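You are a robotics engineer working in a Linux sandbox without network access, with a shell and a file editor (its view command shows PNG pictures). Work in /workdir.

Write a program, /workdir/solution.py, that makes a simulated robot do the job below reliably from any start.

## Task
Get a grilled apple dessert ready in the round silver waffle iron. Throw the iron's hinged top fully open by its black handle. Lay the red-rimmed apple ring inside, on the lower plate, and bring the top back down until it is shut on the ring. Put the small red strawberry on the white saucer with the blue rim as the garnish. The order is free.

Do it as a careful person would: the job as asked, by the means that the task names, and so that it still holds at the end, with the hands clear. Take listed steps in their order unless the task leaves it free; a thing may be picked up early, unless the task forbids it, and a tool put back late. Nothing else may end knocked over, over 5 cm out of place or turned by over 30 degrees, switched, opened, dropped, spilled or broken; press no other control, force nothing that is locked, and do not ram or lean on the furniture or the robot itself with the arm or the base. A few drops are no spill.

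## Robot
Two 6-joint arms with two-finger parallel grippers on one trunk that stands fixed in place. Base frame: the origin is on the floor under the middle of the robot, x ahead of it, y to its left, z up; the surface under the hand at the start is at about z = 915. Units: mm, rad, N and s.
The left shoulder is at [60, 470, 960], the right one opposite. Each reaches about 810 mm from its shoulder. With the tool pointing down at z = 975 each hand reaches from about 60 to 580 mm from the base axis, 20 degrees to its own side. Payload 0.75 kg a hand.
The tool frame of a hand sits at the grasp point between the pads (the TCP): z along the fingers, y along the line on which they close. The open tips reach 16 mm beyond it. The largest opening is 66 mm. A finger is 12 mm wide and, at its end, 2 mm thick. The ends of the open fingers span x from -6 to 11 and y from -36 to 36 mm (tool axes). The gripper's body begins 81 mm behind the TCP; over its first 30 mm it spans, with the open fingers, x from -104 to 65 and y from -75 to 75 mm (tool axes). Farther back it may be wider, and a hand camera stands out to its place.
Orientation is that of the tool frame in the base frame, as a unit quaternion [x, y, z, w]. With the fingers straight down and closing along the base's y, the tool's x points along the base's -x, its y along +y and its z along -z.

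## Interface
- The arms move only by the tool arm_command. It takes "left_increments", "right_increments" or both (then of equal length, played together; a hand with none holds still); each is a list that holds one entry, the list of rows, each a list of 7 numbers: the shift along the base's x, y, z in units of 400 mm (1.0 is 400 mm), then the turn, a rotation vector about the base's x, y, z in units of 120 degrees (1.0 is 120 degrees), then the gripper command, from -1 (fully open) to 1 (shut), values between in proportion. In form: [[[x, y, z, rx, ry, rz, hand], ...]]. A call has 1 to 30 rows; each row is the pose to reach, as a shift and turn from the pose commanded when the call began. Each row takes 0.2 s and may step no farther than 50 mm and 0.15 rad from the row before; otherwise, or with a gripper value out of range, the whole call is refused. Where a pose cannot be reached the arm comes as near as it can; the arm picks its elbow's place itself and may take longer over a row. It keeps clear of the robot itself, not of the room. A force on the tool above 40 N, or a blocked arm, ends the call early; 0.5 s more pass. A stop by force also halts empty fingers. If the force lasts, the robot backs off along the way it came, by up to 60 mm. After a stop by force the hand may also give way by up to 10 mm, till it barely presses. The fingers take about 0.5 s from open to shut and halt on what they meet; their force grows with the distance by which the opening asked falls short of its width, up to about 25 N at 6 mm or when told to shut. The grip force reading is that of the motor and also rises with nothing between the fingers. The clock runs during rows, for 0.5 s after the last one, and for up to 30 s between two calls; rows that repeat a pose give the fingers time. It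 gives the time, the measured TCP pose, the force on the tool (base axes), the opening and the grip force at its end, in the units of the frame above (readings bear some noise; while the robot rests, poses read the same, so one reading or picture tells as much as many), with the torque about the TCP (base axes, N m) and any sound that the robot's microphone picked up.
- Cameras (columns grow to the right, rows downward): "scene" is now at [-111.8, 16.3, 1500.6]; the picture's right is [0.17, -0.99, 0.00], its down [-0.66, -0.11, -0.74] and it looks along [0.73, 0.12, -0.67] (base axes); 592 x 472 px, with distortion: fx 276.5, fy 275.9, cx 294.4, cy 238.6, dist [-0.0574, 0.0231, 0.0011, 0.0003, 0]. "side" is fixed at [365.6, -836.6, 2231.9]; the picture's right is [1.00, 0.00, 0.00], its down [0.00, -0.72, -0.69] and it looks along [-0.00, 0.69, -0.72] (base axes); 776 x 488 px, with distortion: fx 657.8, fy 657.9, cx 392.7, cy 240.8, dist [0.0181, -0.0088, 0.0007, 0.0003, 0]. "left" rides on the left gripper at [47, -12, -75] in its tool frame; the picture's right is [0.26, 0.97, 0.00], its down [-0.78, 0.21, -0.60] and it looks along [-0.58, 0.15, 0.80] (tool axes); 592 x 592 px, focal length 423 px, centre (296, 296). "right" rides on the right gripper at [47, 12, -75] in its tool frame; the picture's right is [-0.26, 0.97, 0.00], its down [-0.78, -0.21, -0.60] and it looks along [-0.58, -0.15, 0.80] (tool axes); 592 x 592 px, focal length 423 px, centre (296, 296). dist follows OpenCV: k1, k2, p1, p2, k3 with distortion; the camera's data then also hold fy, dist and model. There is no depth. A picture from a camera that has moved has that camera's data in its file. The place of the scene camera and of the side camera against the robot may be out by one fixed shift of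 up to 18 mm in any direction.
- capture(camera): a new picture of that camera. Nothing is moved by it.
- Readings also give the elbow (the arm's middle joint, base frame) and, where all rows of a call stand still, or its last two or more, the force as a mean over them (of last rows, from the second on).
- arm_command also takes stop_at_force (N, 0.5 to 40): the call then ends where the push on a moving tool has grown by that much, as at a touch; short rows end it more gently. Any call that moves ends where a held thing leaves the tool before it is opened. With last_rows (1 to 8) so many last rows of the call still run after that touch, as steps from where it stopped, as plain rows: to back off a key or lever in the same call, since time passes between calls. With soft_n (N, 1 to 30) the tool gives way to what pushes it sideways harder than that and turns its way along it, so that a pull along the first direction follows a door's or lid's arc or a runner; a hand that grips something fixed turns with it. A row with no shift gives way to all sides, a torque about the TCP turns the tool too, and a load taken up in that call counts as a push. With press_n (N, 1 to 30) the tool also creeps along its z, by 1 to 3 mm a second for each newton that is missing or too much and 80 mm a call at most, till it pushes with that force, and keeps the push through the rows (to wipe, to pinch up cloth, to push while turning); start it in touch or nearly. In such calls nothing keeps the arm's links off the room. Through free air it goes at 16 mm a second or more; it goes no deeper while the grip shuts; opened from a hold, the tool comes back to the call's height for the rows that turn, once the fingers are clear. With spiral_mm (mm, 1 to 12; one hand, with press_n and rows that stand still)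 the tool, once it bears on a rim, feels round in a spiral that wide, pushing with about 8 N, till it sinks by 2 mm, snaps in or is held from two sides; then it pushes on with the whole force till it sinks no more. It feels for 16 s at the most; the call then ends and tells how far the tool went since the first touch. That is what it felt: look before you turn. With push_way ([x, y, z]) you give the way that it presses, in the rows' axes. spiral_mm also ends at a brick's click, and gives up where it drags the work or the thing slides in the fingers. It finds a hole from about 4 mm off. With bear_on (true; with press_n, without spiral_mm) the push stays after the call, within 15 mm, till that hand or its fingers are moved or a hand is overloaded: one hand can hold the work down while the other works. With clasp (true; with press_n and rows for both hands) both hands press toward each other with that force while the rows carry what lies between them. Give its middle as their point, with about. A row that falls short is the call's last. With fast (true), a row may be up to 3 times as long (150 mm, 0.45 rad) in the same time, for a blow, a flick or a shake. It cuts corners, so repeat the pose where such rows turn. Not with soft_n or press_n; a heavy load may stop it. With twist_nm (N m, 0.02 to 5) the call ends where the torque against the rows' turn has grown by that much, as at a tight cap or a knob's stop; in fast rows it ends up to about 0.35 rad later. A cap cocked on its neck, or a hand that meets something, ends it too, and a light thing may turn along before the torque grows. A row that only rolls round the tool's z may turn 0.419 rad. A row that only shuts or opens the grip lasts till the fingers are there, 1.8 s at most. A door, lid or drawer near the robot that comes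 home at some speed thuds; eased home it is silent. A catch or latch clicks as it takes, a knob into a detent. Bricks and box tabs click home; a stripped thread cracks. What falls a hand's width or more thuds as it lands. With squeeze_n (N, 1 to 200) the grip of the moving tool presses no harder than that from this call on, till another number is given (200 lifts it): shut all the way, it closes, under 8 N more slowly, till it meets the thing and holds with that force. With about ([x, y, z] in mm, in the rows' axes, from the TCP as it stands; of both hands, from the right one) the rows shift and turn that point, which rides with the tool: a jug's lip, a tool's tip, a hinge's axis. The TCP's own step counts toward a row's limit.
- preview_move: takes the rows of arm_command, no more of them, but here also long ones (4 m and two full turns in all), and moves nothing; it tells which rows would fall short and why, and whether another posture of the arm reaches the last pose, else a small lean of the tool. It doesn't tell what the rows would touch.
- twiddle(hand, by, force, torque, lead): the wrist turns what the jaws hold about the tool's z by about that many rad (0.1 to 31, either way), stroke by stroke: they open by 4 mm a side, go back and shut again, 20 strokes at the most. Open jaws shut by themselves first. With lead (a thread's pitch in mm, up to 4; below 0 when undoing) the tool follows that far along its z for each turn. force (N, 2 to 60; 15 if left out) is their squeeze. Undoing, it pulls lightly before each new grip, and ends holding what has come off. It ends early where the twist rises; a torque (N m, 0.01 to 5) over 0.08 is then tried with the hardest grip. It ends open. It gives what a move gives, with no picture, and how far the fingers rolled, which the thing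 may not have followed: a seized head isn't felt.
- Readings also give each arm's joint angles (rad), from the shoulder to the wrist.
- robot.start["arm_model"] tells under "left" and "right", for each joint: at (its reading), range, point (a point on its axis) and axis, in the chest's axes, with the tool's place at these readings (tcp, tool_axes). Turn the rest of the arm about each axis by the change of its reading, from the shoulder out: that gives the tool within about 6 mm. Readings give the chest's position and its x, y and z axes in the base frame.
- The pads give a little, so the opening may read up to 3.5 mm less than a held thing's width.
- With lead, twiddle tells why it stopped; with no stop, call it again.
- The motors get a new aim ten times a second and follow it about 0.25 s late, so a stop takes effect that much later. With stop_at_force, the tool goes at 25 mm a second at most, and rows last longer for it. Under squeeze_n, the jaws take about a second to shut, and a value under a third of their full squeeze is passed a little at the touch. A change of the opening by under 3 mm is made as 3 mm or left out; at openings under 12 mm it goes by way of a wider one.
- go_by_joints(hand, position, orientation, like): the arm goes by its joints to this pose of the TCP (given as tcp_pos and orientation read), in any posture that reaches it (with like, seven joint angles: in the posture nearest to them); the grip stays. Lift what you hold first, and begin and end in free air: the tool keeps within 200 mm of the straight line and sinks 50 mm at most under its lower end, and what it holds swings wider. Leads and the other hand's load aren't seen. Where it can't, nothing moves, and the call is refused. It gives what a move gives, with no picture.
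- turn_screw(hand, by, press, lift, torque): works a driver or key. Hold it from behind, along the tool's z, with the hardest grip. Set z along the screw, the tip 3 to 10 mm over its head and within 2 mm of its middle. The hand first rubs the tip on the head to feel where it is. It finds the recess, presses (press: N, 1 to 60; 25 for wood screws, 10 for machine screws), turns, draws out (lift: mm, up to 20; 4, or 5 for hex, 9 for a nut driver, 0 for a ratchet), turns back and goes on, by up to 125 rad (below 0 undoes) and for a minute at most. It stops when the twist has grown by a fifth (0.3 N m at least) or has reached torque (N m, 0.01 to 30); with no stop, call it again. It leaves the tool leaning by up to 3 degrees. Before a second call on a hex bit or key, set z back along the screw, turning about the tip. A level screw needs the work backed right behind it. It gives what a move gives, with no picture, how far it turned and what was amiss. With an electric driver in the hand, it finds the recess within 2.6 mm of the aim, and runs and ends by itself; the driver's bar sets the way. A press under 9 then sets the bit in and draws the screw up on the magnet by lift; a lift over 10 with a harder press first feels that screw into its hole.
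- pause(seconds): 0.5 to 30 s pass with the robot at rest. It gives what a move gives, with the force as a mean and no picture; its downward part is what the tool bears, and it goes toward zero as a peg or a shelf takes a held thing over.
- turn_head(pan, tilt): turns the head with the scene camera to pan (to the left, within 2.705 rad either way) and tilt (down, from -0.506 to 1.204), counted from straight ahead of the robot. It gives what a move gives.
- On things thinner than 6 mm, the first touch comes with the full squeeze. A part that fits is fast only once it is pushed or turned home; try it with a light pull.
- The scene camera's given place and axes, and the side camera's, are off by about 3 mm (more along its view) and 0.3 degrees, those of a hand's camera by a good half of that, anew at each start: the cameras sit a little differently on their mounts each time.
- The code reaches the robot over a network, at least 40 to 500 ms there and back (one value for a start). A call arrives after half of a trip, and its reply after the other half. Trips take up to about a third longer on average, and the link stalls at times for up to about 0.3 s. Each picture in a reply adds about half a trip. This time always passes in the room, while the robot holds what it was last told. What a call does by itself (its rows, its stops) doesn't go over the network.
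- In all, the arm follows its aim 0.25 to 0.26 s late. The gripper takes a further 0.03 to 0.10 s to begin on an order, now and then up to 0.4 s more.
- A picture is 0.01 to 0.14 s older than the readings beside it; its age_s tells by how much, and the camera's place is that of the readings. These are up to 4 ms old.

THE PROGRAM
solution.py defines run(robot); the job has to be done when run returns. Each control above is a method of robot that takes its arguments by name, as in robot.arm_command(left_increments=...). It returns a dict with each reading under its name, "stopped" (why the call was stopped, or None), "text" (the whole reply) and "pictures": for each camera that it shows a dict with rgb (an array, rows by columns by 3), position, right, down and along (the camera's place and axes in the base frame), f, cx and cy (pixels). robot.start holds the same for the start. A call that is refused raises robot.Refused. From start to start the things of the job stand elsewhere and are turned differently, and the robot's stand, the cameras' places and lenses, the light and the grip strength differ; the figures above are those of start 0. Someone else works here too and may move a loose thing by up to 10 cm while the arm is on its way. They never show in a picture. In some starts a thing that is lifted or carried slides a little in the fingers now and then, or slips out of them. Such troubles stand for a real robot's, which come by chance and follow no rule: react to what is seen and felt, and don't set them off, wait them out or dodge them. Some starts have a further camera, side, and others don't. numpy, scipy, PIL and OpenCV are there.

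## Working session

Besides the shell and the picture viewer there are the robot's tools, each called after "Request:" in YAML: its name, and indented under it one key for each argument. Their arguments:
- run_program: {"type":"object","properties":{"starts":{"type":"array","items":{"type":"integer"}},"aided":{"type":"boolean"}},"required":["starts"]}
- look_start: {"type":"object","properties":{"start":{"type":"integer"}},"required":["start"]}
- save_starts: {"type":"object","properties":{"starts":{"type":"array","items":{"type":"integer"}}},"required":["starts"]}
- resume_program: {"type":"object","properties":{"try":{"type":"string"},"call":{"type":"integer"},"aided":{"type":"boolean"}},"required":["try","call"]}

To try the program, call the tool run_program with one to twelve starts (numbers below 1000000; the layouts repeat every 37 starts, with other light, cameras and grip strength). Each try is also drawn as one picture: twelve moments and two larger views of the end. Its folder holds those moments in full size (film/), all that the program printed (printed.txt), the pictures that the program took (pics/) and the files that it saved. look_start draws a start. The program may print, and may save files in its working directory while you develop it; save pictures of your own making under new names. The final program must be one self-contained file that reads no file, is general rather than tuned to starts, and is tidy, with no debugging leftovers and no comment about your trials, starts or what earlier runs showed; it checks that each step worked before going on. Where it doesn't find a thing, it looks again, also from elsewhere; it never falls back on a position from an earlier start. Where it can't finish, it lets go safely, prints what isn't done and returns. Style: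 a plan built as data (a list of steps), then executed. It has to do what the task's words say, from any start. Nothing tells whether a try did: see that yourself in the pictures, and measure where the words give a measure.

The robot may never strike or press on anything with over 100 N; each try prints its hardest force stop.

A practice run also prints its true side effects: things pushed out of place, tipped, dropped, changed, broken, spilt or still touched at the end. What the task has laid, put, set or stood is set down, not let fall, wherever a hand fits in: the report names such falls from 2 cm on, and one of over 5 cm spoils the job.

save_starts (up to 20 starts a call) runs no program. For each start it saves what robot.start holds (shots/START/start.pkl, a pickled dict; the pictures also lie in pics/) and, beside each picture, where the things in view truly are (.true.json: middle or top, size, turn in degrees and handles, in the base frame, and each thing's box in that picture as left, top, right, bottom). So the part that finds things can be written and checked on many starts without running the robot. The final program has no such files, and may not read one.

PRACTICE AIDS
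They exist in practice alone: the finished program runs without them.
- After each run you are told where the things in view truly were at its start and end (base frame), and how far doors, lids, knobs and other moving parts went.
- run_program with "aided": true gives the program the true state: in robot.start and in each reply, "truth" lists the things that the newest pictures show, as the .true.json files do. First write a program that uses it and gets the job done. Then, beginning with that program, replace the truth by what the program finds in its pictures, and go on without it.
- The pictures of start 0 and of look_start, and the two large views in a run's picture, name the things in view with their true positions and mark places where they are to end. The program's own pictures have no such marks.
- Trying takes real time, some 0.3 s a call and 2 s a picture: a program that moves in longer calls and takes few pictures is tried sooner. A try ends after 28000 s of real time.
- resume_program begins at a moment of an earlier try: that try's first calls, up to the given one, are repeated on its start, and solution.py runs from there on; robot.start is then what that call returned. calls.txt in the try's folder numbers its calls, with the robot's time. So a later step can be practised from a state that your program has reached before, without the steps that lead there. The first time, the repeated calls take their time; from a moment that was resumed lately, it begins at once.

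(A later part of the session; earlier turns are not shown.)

```bash
cd /workdir; ls; ls src dev runs; wc -l src/*.py; cat src/p1_core.py
```

```text
dev
pics
runs
shots
solution.py
src
start0
dev:
a1.py
a10.py
a11.py
a12.py
a13.py
a14.py
a15.py
a16.py
a17.py
a18.py
a2.py
a3.py
a4.py
a5.py
a6.py
a7.py
a8.py
a8.txt
a9.py
base0.py
base1.py
cal.pkl
cam.py
e1.py
e2.py
e3.py
gt.py
ironcams.pkl
kin.py
ld.py
lg.py
lib.py
m1.png
m2.png
map.npy
mk_map.py
mont.py
reg.py
rl.py
summ.py
t1.py
t10.py
t11.py
t12.py
t13.py
t2.py
t3.py
t4.py
t5.py
t6.py
t7.py
t8.py
t9.py

runs:
003_start0
004_start0
005_start11
005_start2
005_start8
006_start13
006_start4
007_start0
008_start0
009_start0
010_start0
011_start0
012_start0
012_start15
012_start19
012_start4

src:
harness.py
p1_core.py
p2_find.py
p3_job.py
x1.py
x2.py
x3.py
   47 src/harness.py
  455 src/p1_core.py
  188 src/p2_find.py
  564 src/p3_job.py
   37 src/x1.py
   31 src/x2.py
   48 src/x3.py
 1370 total
"""Grilled apple dessert: strawberry on the saucer, apple ring shut into the waffle iron.

The arms' readings are some degrees and millimetres out, so every hand picture is matched against
the counter's grain in the scene picture, and a filter learns the arms' errors from that. All
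places below are in the frame that this gives. Lengths are in mm, named angles in degrees.
"""
import copy
from collections import namedtuple

import cv2
import numpy as np
from scipy.spatial.transform import Rotation

COUNTER = 915.0
UP = np.array([0.0, 0.0, 1.0])

# The gripper, in tool axes; the y of a finger's points is counted from its pad.
FULLY_OPEN = 66.0
TIP = 16.0
TIP_HALF_WIDTH = 5.7
PAD_MIDDLE = np.array([2.7, 0.0, 0.0])
FINGER_EDGES = np.array([[11.5, 11.5, -2], [8.4, 0.35, 16], [-3.0, 0.3, 16], [-8.5, 1.0, -16]])
FINGER_HULL = np.array([[8.4, 0, 16], [-3, 0, 16], [12, 12, -2], [13, 60, -22], [14, 1, -45],
                        [-14, 1, -45], [-24, 60, -45]])

# The arm: farther than REACH from the shoulder, the wrist's friction reads as a collision.
WRIST_TO_TCP = 200.0
ARM_LINK = 303.0
REACH = 562.0


class Setback(Exception):
    """An attempt went wrong; the step may be tried again."""


# ---------------------------------------------------------------------------------------- geometry

def turn(axis, degrees):
    return Rotation.from_euler(axis, degrees, degrees=True).as_matrix()


def matrix(rotation_vector):
    return Rotation.from_rotvec(rotation_vector).as_matrix()


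def vector(rotation):
    return Rotation.from_matrix(rotation).as_rotvec()


def attitude(heading, tilt):
    """Fingers down, tilted forward along the heading, closing across it."""
    return turn("z", heading) @ turn("y", -tilt) @ np.diag([-1.0, 1.0, -1.0])


def apart(a, b):
    """Distance in plan."""
    return float(np.hypot(a[0] - b[0], a[1] - b[1]))


def lattice(*axes):
    return np.stack(np.meshgrid(*axes, indexing="ij"), -1).reshape(-1, len(axes))


def eased(count):
    """Shares of a way, one for each row, that start and end gently."""
    return 0.5 - 0.5 * np.cos(np.pi * np.arange(1, count + 1) / count)


def summit(score, guess, spans, steps, rounds=3):
    """The parameters that score best, by grid searches that narrow in; and their score."""
    guess, spans, steps = (np.array(a, float) for a in (guess, spans, steps))
    for _ in range(rounds):
        counts = np.round(spans / steps).astype(int)
        tried = guess + lattice(*[np.arange(-n, n + 1) * s for n, s in zip(counts, steps)])
        scores = np.concatenate([score(part) for part in np.array_split(tried, 1 + len(tried) // 2000)])
        guess = tried[scores.argmax()]
        spans, steps = np.minimum(spans, steps * 4 / 3), steps / 3
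    return guess, scores.max()


class Chain:
    """Kinematics of one arm."""

    JOINTS = [0, 1, 3, 4, 5, 6]

    def __init__(self, start, side):
        model, chest = start["arm_model"][side], np.array(start["chest position"])
        self.rest, self.ranges, points, axes = (
            np.array(model[key], float)[self.JOINTS] for key in ("at", "range", "point", "axis"))
        self.points = points + chest
        self.axes = axes / np.linalg.norm(axes, axis=1, keepdims=True)
        self.tcp = np.array(model["tcp"]) + chest
        self.tool = Rotation.from_matrix(np.array(model["tool_axes"]).T).as_matrix()
        self.shoulder = self.points[1]

    def forward(self, joints):
        """The tool's position and axes, and the Jacobian."""
        rotation, shift, axes, points = np.eye(3), np.zeros(3), [], []
        for own, axis, point in zip(matrix(self.axes * (joints - self.rest)[:, None]), self.axes, self.points):
            axes.append(rotation @ axis)
            points.append(rotation @ point + shift)
            shift = shift + rotation @ (point - own @ point)
            rotation = rotation @ own
        position = rotation @ self.tcp + shift
        jacobian = np.vstack([np.cross(axes, position - np.array(points)).T, np.transpose(axes)])
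        return position, rotation @ self.tool, jacobian

    def inverse(self, position, axes, joints):
        """The joint angles for a pose, in the posture of the given ones."""
        weights = np.array([1, 1, 1, 200, 200, 200.0])
        for _ in range(60):
            at, at_axes, jacobian = self.forward(joints)
            miss = weights * np.r_[position - at, vector(axes @ at_axes.T)]
            if np.linalg.norm(miss) < 0.01:
                break
            jacobian = jacobian * weights[:, None]
            step = np.linalg.solve(jacobian.T @ jacobian + 4 * np.eye(6), jacobian.T @ miss)
            joints = np.clip(joints + step * min(1, 0.4 / abs(step).max()), *self.ranges.T)
        if np.linalg.norm(miss) > 2:
            raise Setback("a pose is out of the arm's reach")
        return joints


# ---------------------------------------------------------------------------------------- pictures

class View:
    """A picture with the place of its camera."""

    def __init__(self, picture):
        self.rgb = picture["rgb"].astype(np.float32)
        self.position = np.array(picture["position"], float)
        self.axes = Rotation.from_matrix(
            np.transpose([picture[key] for key in ("right", "down", "along")])).as_matrix()
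        self.lens = np.array([[picture["f"], 0, picture["cx"]],
                              [0, picture.get("fy", picture["f"]), picture["cy"]], [0, 0, 1.0]])
        self.distortion = np.array(picture.get("dist", np.zeros(5)), float)
        self.shade = cv2.GaussianBlur(np.log(self.rgb.mean(2) + 10), (0, 0), 0.7)
        self.clear = np.ones(self.shade.shape, bool)

    def placed(self, position, axes):
        view = copy.copy(self)
        view.position, view.axes = position, axes
        return view

    def project(self, points):
        """Pixels of points; far outside the picture for those beside or behind the camera."""
        seen = (np.asarray(points, float) - self.position) @ self.axes
        depth = np.maximum(seen[..., 2], 1e-3)
        x, y = seen[..., 0] / depth, seen[..., 1] / depth
        if self.distortion.any():
            k1, k2, p1, p2, k3 = self.distortion
            r2 = np.minimum(x * x + y * y, 3.0)
            gain = 1 + r2 * (k1 + r2 * (k2 + r2 * k3))
            x, y = (x * gain + 2 * p1 * x * y + p2 * (r2 + 2 * x * x),
                    y * gain + 2 * p2 * x * y + p1 * (r2 + 2 * y * y))
        return np.clip(np.stack([x, y], -1) * self.lens.diagonal()[:2] + self.lens[:2, 2], -2e4, 2e4)

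    def rays(self, pixels):
        flat = cv2.undistortPoints(np.asarray(pixels, float).reshape(-1, 1, 2), self.lens, self.distortion)
        return np.c_[flat.reshape(-1, 2), np.ones(len(flat))] @ self.axes.T

    def on_level(self, pixels, z):
        """Where the pixels' rays meet the level z; far away for those that don't."""
        rays = self.rays(pixels)
        return self.position + rays * ((z - self.position[2]) / np.minimum(rays[:, 2], -1e-3))[:, None]

    def sample(self, image, points):
        """An image's values at points (rows x columns x 3), and which of them are in sight."""
        pixels = self.project(points).astype(np.float32)
        seen = cv2.remap(self.clear.astype(np.float32), pixels, None, cv2.INTER_LINEAR) > 0.99
        return cv2.remap(image, pixels, None, cv2.INTER_LINEAR), seen

    def contrast(self, bright, dark):
        """For pairs of points across an edge: from -1 to 1, how much brighter the first ones are."""
        (a, seen_a), (b, seen_b) = self.sample(self.shade, bright), self.sample(self.shade, dark)
        return (a - b) / (abs(a - b) + 0.25) * (seen_a & seen_b)


def both_fingers(points, opening):
    return [(points + [0, opening / 2, 0]) * [1, side, 1] for side in (1, -1)]


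def mount_shift(view, opening):
    """How far a hand camera (placed in tool axes) sits from its given place, by the fingers' edges."""
    detail = view.shade - cv2.GaussianBlur(view.shade, (0, 0), 2.5)
    across, down = cv2.Sobel(detail, -1, 1, 0), cv2.Sobel(detail, -1, 0, 1)

    def score(shifts):
        total = 0
        for corners in both_fingers(FINGER_EDGES, opening):
            for first, second, count in zip(corners, corners[1:], (48, 16, 48)):
                edge = np.linspace(first, second, count + 2)[1:-1]
                pixels = view.project(edge - (shifts @ view.axes.T)[:, None]).astype(np.float32)
                along = np.diff(view.project([first, second]), axis=0)[0]
                slope = (across * along[1] - down * along[0]) / np.linalg.norm(along)
                steep = cv2.remap(slope.astype(np.float32), pixels, None, cv2.INTER_LINEAR)
                total = total + np.sqrt(abs(steep.reshape(len(shifts), -1, 4).mean(2))).sum(1)
        return total * np.exp(-0.002 * (shifts ** 2).sum(1))

    return view.axes @ summit(score, np.zeros(3), [5, 5, 5], [0.33, 0.33, 0.5], rounds=2)[0]


class Survey:
    """Learns the errors of the scene camera and of both arms from the counter's grain.

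    The state holds the scene camera's turn and shift and, for each arm, its joints' offsets, its
    base's shift and a small further shift and turn of the tool that changes from place to place.
    """

    CELL = 1.5
    ARM = {"left": slice(6, 21), "right": slice(21, 36)}
    DRIFT = np.r_[np.full(3, 1.0), np.full(3, np.radians(0.17))]
    SPREAD = np.r_[np.full(3, np.radians(0.3)), np.full(3, 9.0),
                   np.tile(np.r_[np.radians([1.5, 0.8, 0.8, 3.5, 2.2, 3.5]), np.full(3, 4.0), DRIFT], 2)]

    def __init__(self):
        self.state = np.zeros(36)
        self.covariance = np.diag(self.SPREAD ** 2)
        self.reference = None
        self.matched_at = {}

    def errors(self, side):
        return self.state[self.ARM[side]]

    def corrected(self, scene, state=None):
        state = self.state if state is None else state
        return scene.placed(scene.position + state[3:6], matrix(state[:3]) @ scene.axes)

    def grain(self, view, cells):
        """The counter's grain at the cells, evened out in contrast, and where it is in sight."""
        blur = 0.3 * self.CELL * view.lens[0, 0] / (view.position[2] - COUNTER)
        shade, seen = view.sample(cv2.GaussianBlur(view.shade, (0, 0), blur), cells)
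        bright = cv2.dilate(cv2.GaussianBlur(view.rgb.max(2), (0, 0), 2), np.ones((5, 5), np.uint8))
        seen &= view.sample(bright, cells)[0] < 140
        seen &= np.linalg.norm(cells - view.position, axis=-1) < 3.3 * (view.position[2] - COUNTER)
        weight = seen.astype(np.float32)

        def smooth(image, mm):
            sigma = mm / self.CELL
            return cv2.GaussianBlur(image * weight, (0, 0), sigma) / (cv2.GaussianBlur(weight, (0, 0), sigma) + 1e-4)

        band = smooth(shade, 1.8) - smooth(shade, 8)
        return band / np.sqrt(smooth(band * band, 16) + 1e-4) * weight, seen

    def matches(self, view, patch, search):
        """Pixels of the hand picture and of the scene picture that show the same spots."""
        scene = self.corrected(self.reference)
        corner = np.r_[view.position[:2] + 180 * view.axes[:2, 2] - 270, COUNTER]
        steps = np.arange(0, 540, self.CELL)
        cells = corner + lattice(steps, steps, [0]).reshape(len(steps), len(steps), 3)
        (near, seen), (far, _) = self.grain(view, cells), self.grain(scene, cells)
        half, slack = int(patch / self.CELL), int(search / self.CELL) + 1
        pairs = []
        for i, j in lattice(*[np.arange(half, len(steps) - half, int(0.6 * half))] * 2):
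            box = np.s_[i - half:i + half + 1, j - half:j + half + 1]
            if seen[box].mean() < 0.7:
                continue
            top, left = max(0, i - half - slack), max(0, j - half - slack)
            window, power = far[top:i + half + slack + 1, left:j + half + slack + 1], (near[box] ** 2).sum()
            energy = cv2.matchTemplate(window ** 2, seen[box].astype(np.float32), cv2.TM_CCORR)
            fit = cv2.matchTemplate(window, near[box], cv2.TM_CCORR) / np.sqrt(power * np.maximum(energy, power / 2))
            a, b = np.unravel_index(fit.argmax(), fit.shape)
            if fit[a, b] > 0.5 and 0 < a < fit.shape[0] - 1 and 0 < b < fit.shape[1] - 1:
                finer = [0.5 * (u - w) / (u - 2 * v + w - 1e-9) for u, v, w in (fit[a - 1:a + 2, b], fit[a, b - 1:b + 2])]
                pairs.append([[i, j, 0], [top + half + a + finer[0], left + half + b + finer[1], 0]])
        if len(pairs) < 8:
            return None
        pairs = corner + self.CELL * np.array(pairs)
        _, agree = cv2.estimateAffine2D(*(pairs[:, k, :2].astype(np.float32) for k in (0, 1)),
                                        ransacReprojThreshold=1.5 + search / 12)
        pairs = pairs[agree.ravel() > 0]
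        return (view.project(pairs[:, 0]), scene.project(pairs[:, 1])) if len(pairs) >= 8 else None

    def fit(self, side, place, pixels, prior):
        """Moves the state so that matched pixels meet on the counter; gives its covariance and the gaps."""
        def gaps(state):
            near = place(state[self.ARM[side]]).on_level(pixels[0], COUNTER)
            return (near - self.corrected(self.reference, state).on_level(pixels[1], COUNTER))[:, :2]

        known, noise = np.linalg.inv(self.covariance), max(0.5, 0.1 * np.sqrt(len(pixels[0])))
        for tolerance in (100, 3, 1, 1):
            gap = gaps(self.state)
            slopes = np.stack([(gaps(self.state + nudge) - gap).ravel() / nudge.sum()
                               for nudge in np.diag(1e-3 * self.SPREAD)], 1)
            weights = np.repeat(1 / (1 + (gap ** 2).sum(1) / tolerance ** 2), 2) / noise ** 2
            information = known + slopes.T @ (weights[:, None] * slopes)
            self.state = self.state - np.linalg.solve(
                information, slopes.T @ (weights * gap.ravel()) + known @ (self.state - prior))
        return np.linalg.inv(information), np.linalg.norm(gaps(self.state), axis=1)

    def learn(self, side, place):
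        """Takes in a hand picture; place(errors) gives its view for the arm's errors."""
        where = place(self.errors(side)).position
        kept = np.exp(-np.linalg.norm(where - self.matched_at.get(side, where)) / 200)
        drift = np.arange(36)[self.ARM[side]][9:]
        fade = np.ones(36)
        fade[drift] = kept
        before = self.state, self.covariance
        prior = self.state * fade
        self.covariance = self.covariance * np.outer(fade, fade)
        self.covariance[drift, drift] += (1.05 - kept ** 2) * self.DRIFT ** 2
        self.state = prior
        stages = [(30, 14), (25, 4)] if side in self.matched_at else [(35, 65), (30, 12), (25, 4)]
        for patch, search in stages:
            pixels = self.matches(place(self.errors(side)), patch, search)
            if pixels is None:
                break
            covariance, gaps = self.fit(side, place, pixels, prior)
        if pixels is None or len(gaps) < (12 if side in self.matched_at else 30) or np.median(gaps) > 0.9:
            self.state, self.covariance = before
            return False
        self.covariance, self.matched_at[side] = covariance, where
        return True


# -------------------------------------------------------------------------------------------- arms

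class Hand:
    """One arm, steered by the true pose of the point between its pads."""

    def __init__(self, robot, side, survey):
        self.robot, self.side, self.survey = robot, side, survey
        self.chain = Chain(robot.start, side)
        self.take(robot.start)
        self.aim = self.chain.forward(self.joints)[:2]
        self.opening = FULLY_OPEN
        self.lag_errors = np.zeros((2, 6))
        self.planned = None
        view = View(robot.start["pictures"][side])
        position, axes = self.aim
        self.given_mount = axes.T @ (view.position - position), axes.T @ view.axes
        self.mount = self.given_mount[0] + mount_shift(view.placed(*self.given_mount), self.width)

    def take(self, reply):
        """Notes a reply's readings; the position is read more finely than the joints."""
        joints = np.array(reply[self.side + "_joint angles"])[Chain.JOINTS]
        position, _, jacobian = self.chain.forward(joints)
        levers, miss = jacobian[:3], reply[self.side + "_tcp_pos"] - position
        self.joints = joints + levers.T @ np.linalg.solve(levers @ levers.T + 1e4 * np.eye(3), miss)
        self.width = reply[self.side + "_width"]

    def tool_pose(self, joints, errors):
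        position, axes, _ = self.chain.forward(joints + errors[:6])
        return position + errors[6:9] + errors[9:12], matrix(errors[12:]) @ axes

    @property
    def pose(self):
        position, axes = self.tool_pose(self.joints, self.survey.errors(self.side))
        return position + axes @ PAD_MIDDLE, axes

    def joints_for(self, position, axes, near):
        errors = self.survey.errors(self.side)
        tcp = position - axes @ PAD_MIDDLE - errors[6:9] - errors[9:12]
        return self.chain.inverse(tcp, matrix(-errors[12:]) @ axes, near + errors[:6]) - errors[:6]

    def heading(self, point):
        offset = point - self.chain.shoulder
        return np.degrees(np.arctan2(offset[1], offset[0]))

    def wrist(self, position, axes):
        """From the shoulder to the wrist, for a pose."""
        return position - WRIST_TO_TCP * axes[..., 2] - self.chain.shoulder - self.survey.errors(self.side)[6:9]

    def within_reach(self, position, axes):
        """The position, drawn in toward the shoulder where the arm would be stretched."""
        wrist = self.wrist(position, axes)
        excess = 1 - np.sqrt(REACH ** 2 - wrist[2] ** 2) / np.hypot(*wrist[:2])
        return position - max(0, excess) * wrist * [1, 1, 0]

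    def lag_band(self, joints):
        """How far each joint's order has to lead it for it to move down, and up: sag and friction."""
        levers = -self.chain.forward(joints)[2][2] / 500
        sag = np.array([0, -8 + 20.7 * levers[1], 10, 0, -7 + 11 * levers[4], 0]) / 1000
        friction = np.array([3.3, 7 + 12 * abs(levers[1]), 10.5, 2.3, 5.5, 3.8]) / 1000
        return np.array([-sag - friction, -sag + friction]) + self.lag_errors

    def send(self, aims, **options):
        """Plays commanded poses, with steps put in between where two are too far apart."""
        dense = []
        for (start, start_axes), (end, end_axes) in zip([self.aim] + aims, aims):
            spin = vector(end_axes @ start_axes.T)
            count = int(max(np.linalg.norm(end - start) / 48, np.linalg.norm(spin) / 0.14)) + 1
            dense += [(start + (end - start) * k / count, matrix(spin * k / count) @ start_axes)
                      for k in range(1, count + 1)]
        for first in range(0, len(dense), 30):
            part = dense[first:first + 30]
            rows = [[*((position - self.aim[0]) / 400).tolist(),
                     *(vector(axes @ self.aim[1].T) / np.radians(120)).tolist(),
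                     1 - 2 * self.opening / FULLY_OPEN] for position, axes in part]
            reply = self.robot.arm_command(**{self.side + "_increments": [rows]}, **options)
            self.take(reply)
            self.aim = part[-1]
            if reply["stopped"]:
                self.aim, self.planned = self.chain.forward(self.joints)[:2], None
                raise Setback(f"the {self.side} arm was stopped: {reply['stopped']}")

    def follow(self, poses, loaded=False):
        """Goes through poses, leading each joint by its lag. Under load, a lag is left to stand."""
        joints = self.planned if loaded and self.planned is not None else self.joints
        low, high = self.lag_band(joints)
        lead = np.clip((self.chain.inverse(*self.aim, joints) - joints - low) / (high - low), 0, 1)
        mark, driven, aims = joints, np.zeros(6, bool), []
        for pose in poses:
            joints = self.joints_for(*pose, joints)
            moved = abs(joints - mark) > 0.0007
            lead, mark, driven = np.where(moved, joints > mark, lead), np.where(moved, joints, mark), driven | moved
            low, high = self.lag_band(joints)
            aims.append(self.chain.forward(joints + low + lead * (high - low))[:2])
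        self.send(aims)
        self.planned = joints if loaded else None
        if not loaded:
            edge = lead[driven].astype(int), np.flatnonzero(driven)
            self.lag_errors[edge] = np.clip(self.lag_errors[edge] + 0.35 * (joints - self.joints)[driven], -0.012, 0.012)

    def move(self, position, axes, pace=30.0, within=None):
        """Goes straight to a pose, at a mean pace in mm a row; corrects itself till it is within so many mm."""
        for _ in range(4):
            start, start_axes = self.pose
            spin = vector(axes @ start_axes.T)
            count = int(max(np.linalg.norm(position - start) / pace, np.linalg.norm(spin) / 0.08)) + 2
            self.follow([(start + (position - start) * k, matrix(spin * k) @ start_axes) for k in eased(count)])
            if within is None or np.linalg.norm(self.pose[0] - position) <= within:
                return
        if np.linalg.norm(self.pose[0] - position) > within + 4:
            raise Setback(f"the {self.side} hand doesn't get to its place")

    def fingers(self, opening, squeeze=None):
        """Sets the opening, with the arm at rest; gives the opening reached."""
        if squeeze is not None or opening != self.opening:
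            self.opening = opening
            self.send([self.aim] * (3 if squeeze is None else 8), **({"squeeze_n": squeeze} if squeeze else {}))
        return self.width

    def wait(self, seconds):
        """Rests; gives the opening after that."""
        self.take(self.robot.pause(seconds=seconds))
        return self.width

    def look(self):
        """A hand picture, with the camera's true place and the fingers marked as hiding the rest."""
        view = View(self.robot.capture(camera=self.side)["pictures"][self.side])
        axes = view.axes @ self.given_mount[1].T
        self.joints = self.chain.inverse(view.position - axes @ self.given_mount[0], axes, self.joints)
        hidden = np.zeros(view.shade.shape, np.uint8)
        for hull in both_fingers(FINGER_HULL, self.width):
            pixels = view.placed(self.mount, self.given_mount[1]).project(hull)
            cv2.fillConvexPoly(hidden, cv2.convexHull(pixels.astype(np.int32)), 1)
        view.clear = cv2.dilate(hidden, np.ones((9, 9), np.uint8)) == 0

        def place(errors):
            position, tool_axes = self.tool_pose(self.joints, errors)
            return view.placed(position + tool_axes @ self.mount, tool_axes @ self.given_mount[1])

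        self.survey.learn(self.side, place)
        return place(self.survey.errors(self.side))
```

```bash
cd /workdir; cat src/p2_find.py
```

```text
# ----------------------------------------------------------------------------------------- finding

RING_FACE, RING_HEIGHT = 34.8, 8.0
SAUCER_RADIUS, SAUCER_HEIGHT, SAUCER_WELL = 70.0, 23.0, 9.0
BERRY_MIDDLE = 13.0

# The iron, from the middle of its plate: x toward the hinge, z from the floor.
HINGE = np.array([109.0, 0.0, 992.0])
BAR = np.array([-146.0, 0.0, 997.0])
BUTTON = np.array([-132.5, 22.0, 940.0])
HANDLE_RADIUS, HANDLE_HALF, HANDLE_BEND = 8.0, 35.0, 10.0
PLATE = 976.0
WIDE_OPEN = 100.0

# Circles on the lid that show as edges: its bright top when shut, its dark plate when raised.
LidEdge = namedtuple("LidEdge", "middle radius arc bright_side lid_angle leeway")
LID_EDGES = [LidEdge((0.5, 0, 1005), 101.0, 120, -1, 0, 0), LidEdge((-1, 0, 984), 88.5, 176, 1, 72, 32)]

Spot = namedtuple("Spot", "place area slimness")


def circle(radius, degrees):
    angles = np.radians(degrees)
    return radius * np.c_[np.cos(angles), np.sin(angles), np.zeros(len(angles))]


def on_counter(point):
    return 230 < point[0] < 720 and abs(point[1]) < 800


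def redness(view):
    red, green, blue = cv2.split(cv2.GaussianBlur(view.rgb, (0, 0), 0.6))
    return ((red > 90) & (red > 2.05 * np.maximum(green, blue))).astype(np.uint8)


def red_spots(view, z):
    """The red patches that are wholly in sight, taken to be at the level z; areas are in square mm."""
    count, labels = cv2.connectedComponents(redness(view))
    border = cv2.erode(view.clear.astype(np.uint8), np.ones((3, 3), np.uint8), borderValue=0) == 0
    spots = []
    for label in set(range(1, count)) - set(np.unique(labels[border])):
        outline = cv2.findContours((labels == label).astype(np.uint8), cv2.RETR_EXTERNAL, cv2.CHAIN_APPROX_NONE)[0]
        filled = cv2.drawContours(np.zeros(labels.shape, np.uint8), outline, -1, 1, cv2.FILLED)
        pixels = np.argwhere(filled)[:, ::-1]
        if len(pixels) < 6:
            continue
        place = view.on_level(pixels.mean(0), z)[0]
        rays = view.rays(pixels)
        spread = np.linalg.eigvalsh(np.cov((rays / np.linalg.norm(rays, axis=1, keepdims=True)).T))
        angle = (np.linalg.norm(rays, axis=1) ** -3).sum() / (view.lens[0, 0] * view.lens[1, 1])
        spots.append(Spot(place, angle * ((place - view.position) ** 2).sum(), np.sqrt(spread[2] / (spread[1] + 1e-9))))
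    return [spot for spot in spots if on_counter(spot.place)]


def pale_discs(view, z, radius):
    """Pale discs of that radius at the level z: the share of their edge that is seen, and their middles."""
    pale = cv2.GaussianBlur(view.rgb[..., 1:].max(2), (0, 0), 0.6) > 120
    inside = cv2.erode(view.clear.astype(np.uint8), np.ones((5, 5), np.uint8), borderValue=0) > 0
    outlines, family = cv2.findContours((pale & view.clear).astype(np.uint8), cv2.RETR_CCOMP, cv2.CHAIN_APPROX_NONE)
    discs, chance = [], np.random.default_rng(0)
    for outline, (*_, parent) in zip(outlines, family[0] if outlines else []):
        pixels = outline[:, 0][inside[outline[:, 0, 1], outline[:, 0, 0]]]
        if len(pixels) < 25 or parent >= 0:
            continue
        edge = view.on_level(pixels[::1 + len(pixels) // 400], z)[:, :2]
        a, b = edge[chance.integers(len(edge), size=(2, 300))]
        chord = np.linalg.norm(b - a, axis=1, keepdims=True) + 1e-6
        rise = np.sqrt(np.maximum(radius ** 2 - chord ** 2 / 4, 0))
        middles = (a + b) / 2 + rise * (b - a)[:, ::-1] * [1, -1] / chord
        slack = 0.06 * radius + np.linalg.norm(np.r_[np.median(edge, 0), z] - view.position) / view.lens[0, 0]
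        misses = np.linalg.norm(edge - middles[:, None], axis=2) - radius
        middle = middles[(abs(misses) < slack).sum(1).argmax()]
        for _ in range(5):
            spokes = edge - middle
            lengths = np.linalg.norm(spokes, axis=1) + 1e-6
            on = abs(lengths - radius) < slack
            middle = middle + np.linalg.lstsq(spokes[on] / lengths[on, None], lengths[on] - radius, rcond=None)[0]
        share = len(set(np.degrees(np.arctan2(*spokes[on].T)) // 15)) / 24
        middle = np.r_[middle, z]
        face, seen = view.sample(pale.astype(np.float32), middle + circle(0.75 * radius, np.arange(0, 360, 10))[None])
        if on_counter(middle) and on.mean() > 0.5 and seen.any() and face[seen].mean() > 0.8:
            discs.append((share, middle))
    return sorted(discs, key=lambda disc: -disc[0])


def find_saucer(view, expected=None):
    """The middle of the saucer, on the counter: a white disc of the right size, empty or not."""
    view = copy.copy(view)
    view.clear = view.clear & (cv2.dilate(redness(view), np.ones((7, 7), np.uint8)) == 0)
    guesses = [middle for share, middle in pale_discs(view, COUNTER + SAUCER_HEIGHT, SAUCER_RADIUS) if share >= 0.25]
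    for middle in guesses + ([] if expected is None else [expected + SAUCER_HEIGHT * UP]):
        margin = 1.5 + np.linalg.norm(middle - view.position) / view.lens[0, 0]
        face, inner, outer = (circle(SAUCER_RADIUS + beyond, np.arange(0, 360, 4)) for beyond in (-18, -margin, margin))
        middle, score = summit(lambda tried: view.contrast(tried[:, None] + inner, tried[:, None] + outer).mean(1),
                               middle, [12, 12, 0], [1.5, 1.5, 1], rounds=2)
        colours, seen = view.sample(view.rgb, middle + face[None])
        edge_seen = view.sample(view.shade, middle + outer[None])[1].mean()
        find_saucer.score = score, edge_seen
        if score > max(0.15, 0.45 * edge_seen) and np.median(colours[seen][:, 2] / (colours[seen][:, 0] + 1)) > 0.6:
            return middle - SAUCER_HEIGHT * UP
    return None


def find_ring(view, floor=COUNTER):
    """The middle of the ring's underside, if it lies at that level: a pale face, a red skin and a hole."""
    for share, middle in pale_discs(view, floor + RING_HEIGHT, RING_FACE):
        rounds = middle + np.stack([circle(r, np.arange(0, 360, 10)) for r in np.arange(4, 40.0)])
        colours, seen = view.sample(view.rgb, rounds)
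        red = seen & (colours[..., 0] > 1.7 * colours[..., 1]) & (colours[..., 0] > 80)
        if share >= 0.5 and red[28:].any(0).sum() >= 5 and colours[0, :, 1].min() < 0.7 * np.median(colours[18, :, 1]):
            return middle - RING_HEIGHT * UP
    return None


def find_berry(view, floor=COUNTER):
    """The middle of the strawberry's foot, if it stands at that level."""
    spots = [spot for spot in red_spots(view, floor + BERRY_MIDDLE) if 450 < spot.area < 1150 and spot.slimness < 1.6]
    return min(spots, key=lambda spot: abs(spot.area - 750)).place - BERRY_MIDDLE * UP if spots else None


def iron_points(poses, points, lid_angles=0.0):
    """Points of the iron for poses (x, y, heading); with lid angles, points that ride on the lid."""
    poses, points = np.atleast_2d(poses), np.atleast_2d(points) - HINGE
    swing, heading = np.radians(np.reshape(lid_angles, (-1, 1))), np.radians(poses[:, 2:3])
    x = HINGE[0] + points[:, 0] * np.cos(swing) + points[:, 2] * np.sin(swing)
    z = HINGE[2] - points[:, 0] * np.sin(swing) + points[:, 2] * np.cos(swing)
    return np.stack(np.broadcast_arrays(poses[:, 0:1] + x * np.cos(heading) - points[:, 1] * np.sin(heading),
                                        poses[:, 1:2] + x * np.sin(heading) + points[:, 1] * np.cos(heading), z), -1)


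def find_buttons(view):
    return [spot.place for spot in red_spots(view, BUTTON[2]) if 60 < spot.area < 420]


def fit_iron(view, button, edge):
    """How well that edge of the lid shows, and the iron's pose and lid angle for which it does best."""
    pixel = np.linalg.norm(button - view.position) / view.lens[0, 0]
    bright, dark = (edge.middle + circle(edge.radius + side * edge.bright_side * (1 + pixel),
                                         np.linspace(-edge.arc, edge.arc, 60)) for side in (1, -1))

    def poses(tried):
        headings = tried[:, :3] * [0, 0, 1]
        return headings + (button - iron_points(headings, BUTTON)[:, 0] + tried[:, :3]) * [1, 1, 0]

    def score(tried):
        sides = (iron_points(poses(tried), points, tried[:, 3]) for points in (bright, dark))
        return view.contrast(*sides).mean(1) - 0.01 * (tried[:, :2] ** 2).sum(1) / (1 + pixel) ** 2

    best, best_score = summit(score, [0, 0, 0, edge.lid_angle], [3, 3, 45, edge.leeway], [3, 3, 1, 2])
    return best_score, poses(best[None])[0], best[3]


def find_iron(view):
    """The iron's pose (x, y, heading) and its lid's angle, from the orange button and the lid's edge."""
    fits = [fit_iron(view, button, edge) for button in find_buttons(view) for edge in LID_EDGES]
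    find_iron.score = [round(float(fit[0]), 2) for fit in fits]
    score, *found = max(fits, key=lambda fit: fit[0], default=[0])
    return found if score > 0.35 else None


def handle_outline(view, iron, lid_angle, beyond):
    """Points along both sides of the handle as the view sees it, so far beyond its surface."""
    bend = circle(HANDLE_BEND, np.linspace(180, 90, 6)) + [HANDLE_BEND, HANDLE_HALF - HANDLE_BEND, 0]
    half = np.vstack([np.linspace([0, 2, 0], bend[0], 8, endpoint=False), bend,
                      np.linspace(bend[-1], [30, HANDLE_HALF, 0], 8)[1:]])
    line = iron_points(iron, BAR + np.vstack([half[::-1] * [1, -1, 1], half]), lid_angle)[0]
    sides = np.cross(np.gradient(line, axis=0), line - view.position)
    sides *= (HANDLE_RADIUS + beyond) / np.linalg.norm(sides, axis=1, keepdims=True)
    return np.vstack([line + sides, line - sides])


def find_bar(view, iron, lid_angle):
    """The middle of the raised handle's bar, from its dark outline; it is near that lid angle's place."""
    shift = np.zeros(3)
    for beyond, span, step in ((3.0, 24, 2.0), (1.0, 3, 0.5)):
        outer, inner = (handle_outline(view, iron, lid_angle, side * beyond) for side in (1, -1))
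        shift, score = summit(lambda tried: view.contrast(outer + tried[:, None], inner + tried[:, None]).mean(1),
                              shift, [span] * 3, [step] * 3, rounds=2)
    find_bar.score = score
    return iron_points(iron, BAR, lid_angle)[0, 0] + shift if score > 0.25 else None


def lid_angle_at(iron, bar):
    """The lid's angle that brings the bar nearest to that place."""
    angles = np.arange(-5, WIDE_OPEN + 8, 0.1)
    return angles[np.linalg.norm(iron_points(iron, BAR, angles)[:, 0] - bar, axis=1).argmin()]
```

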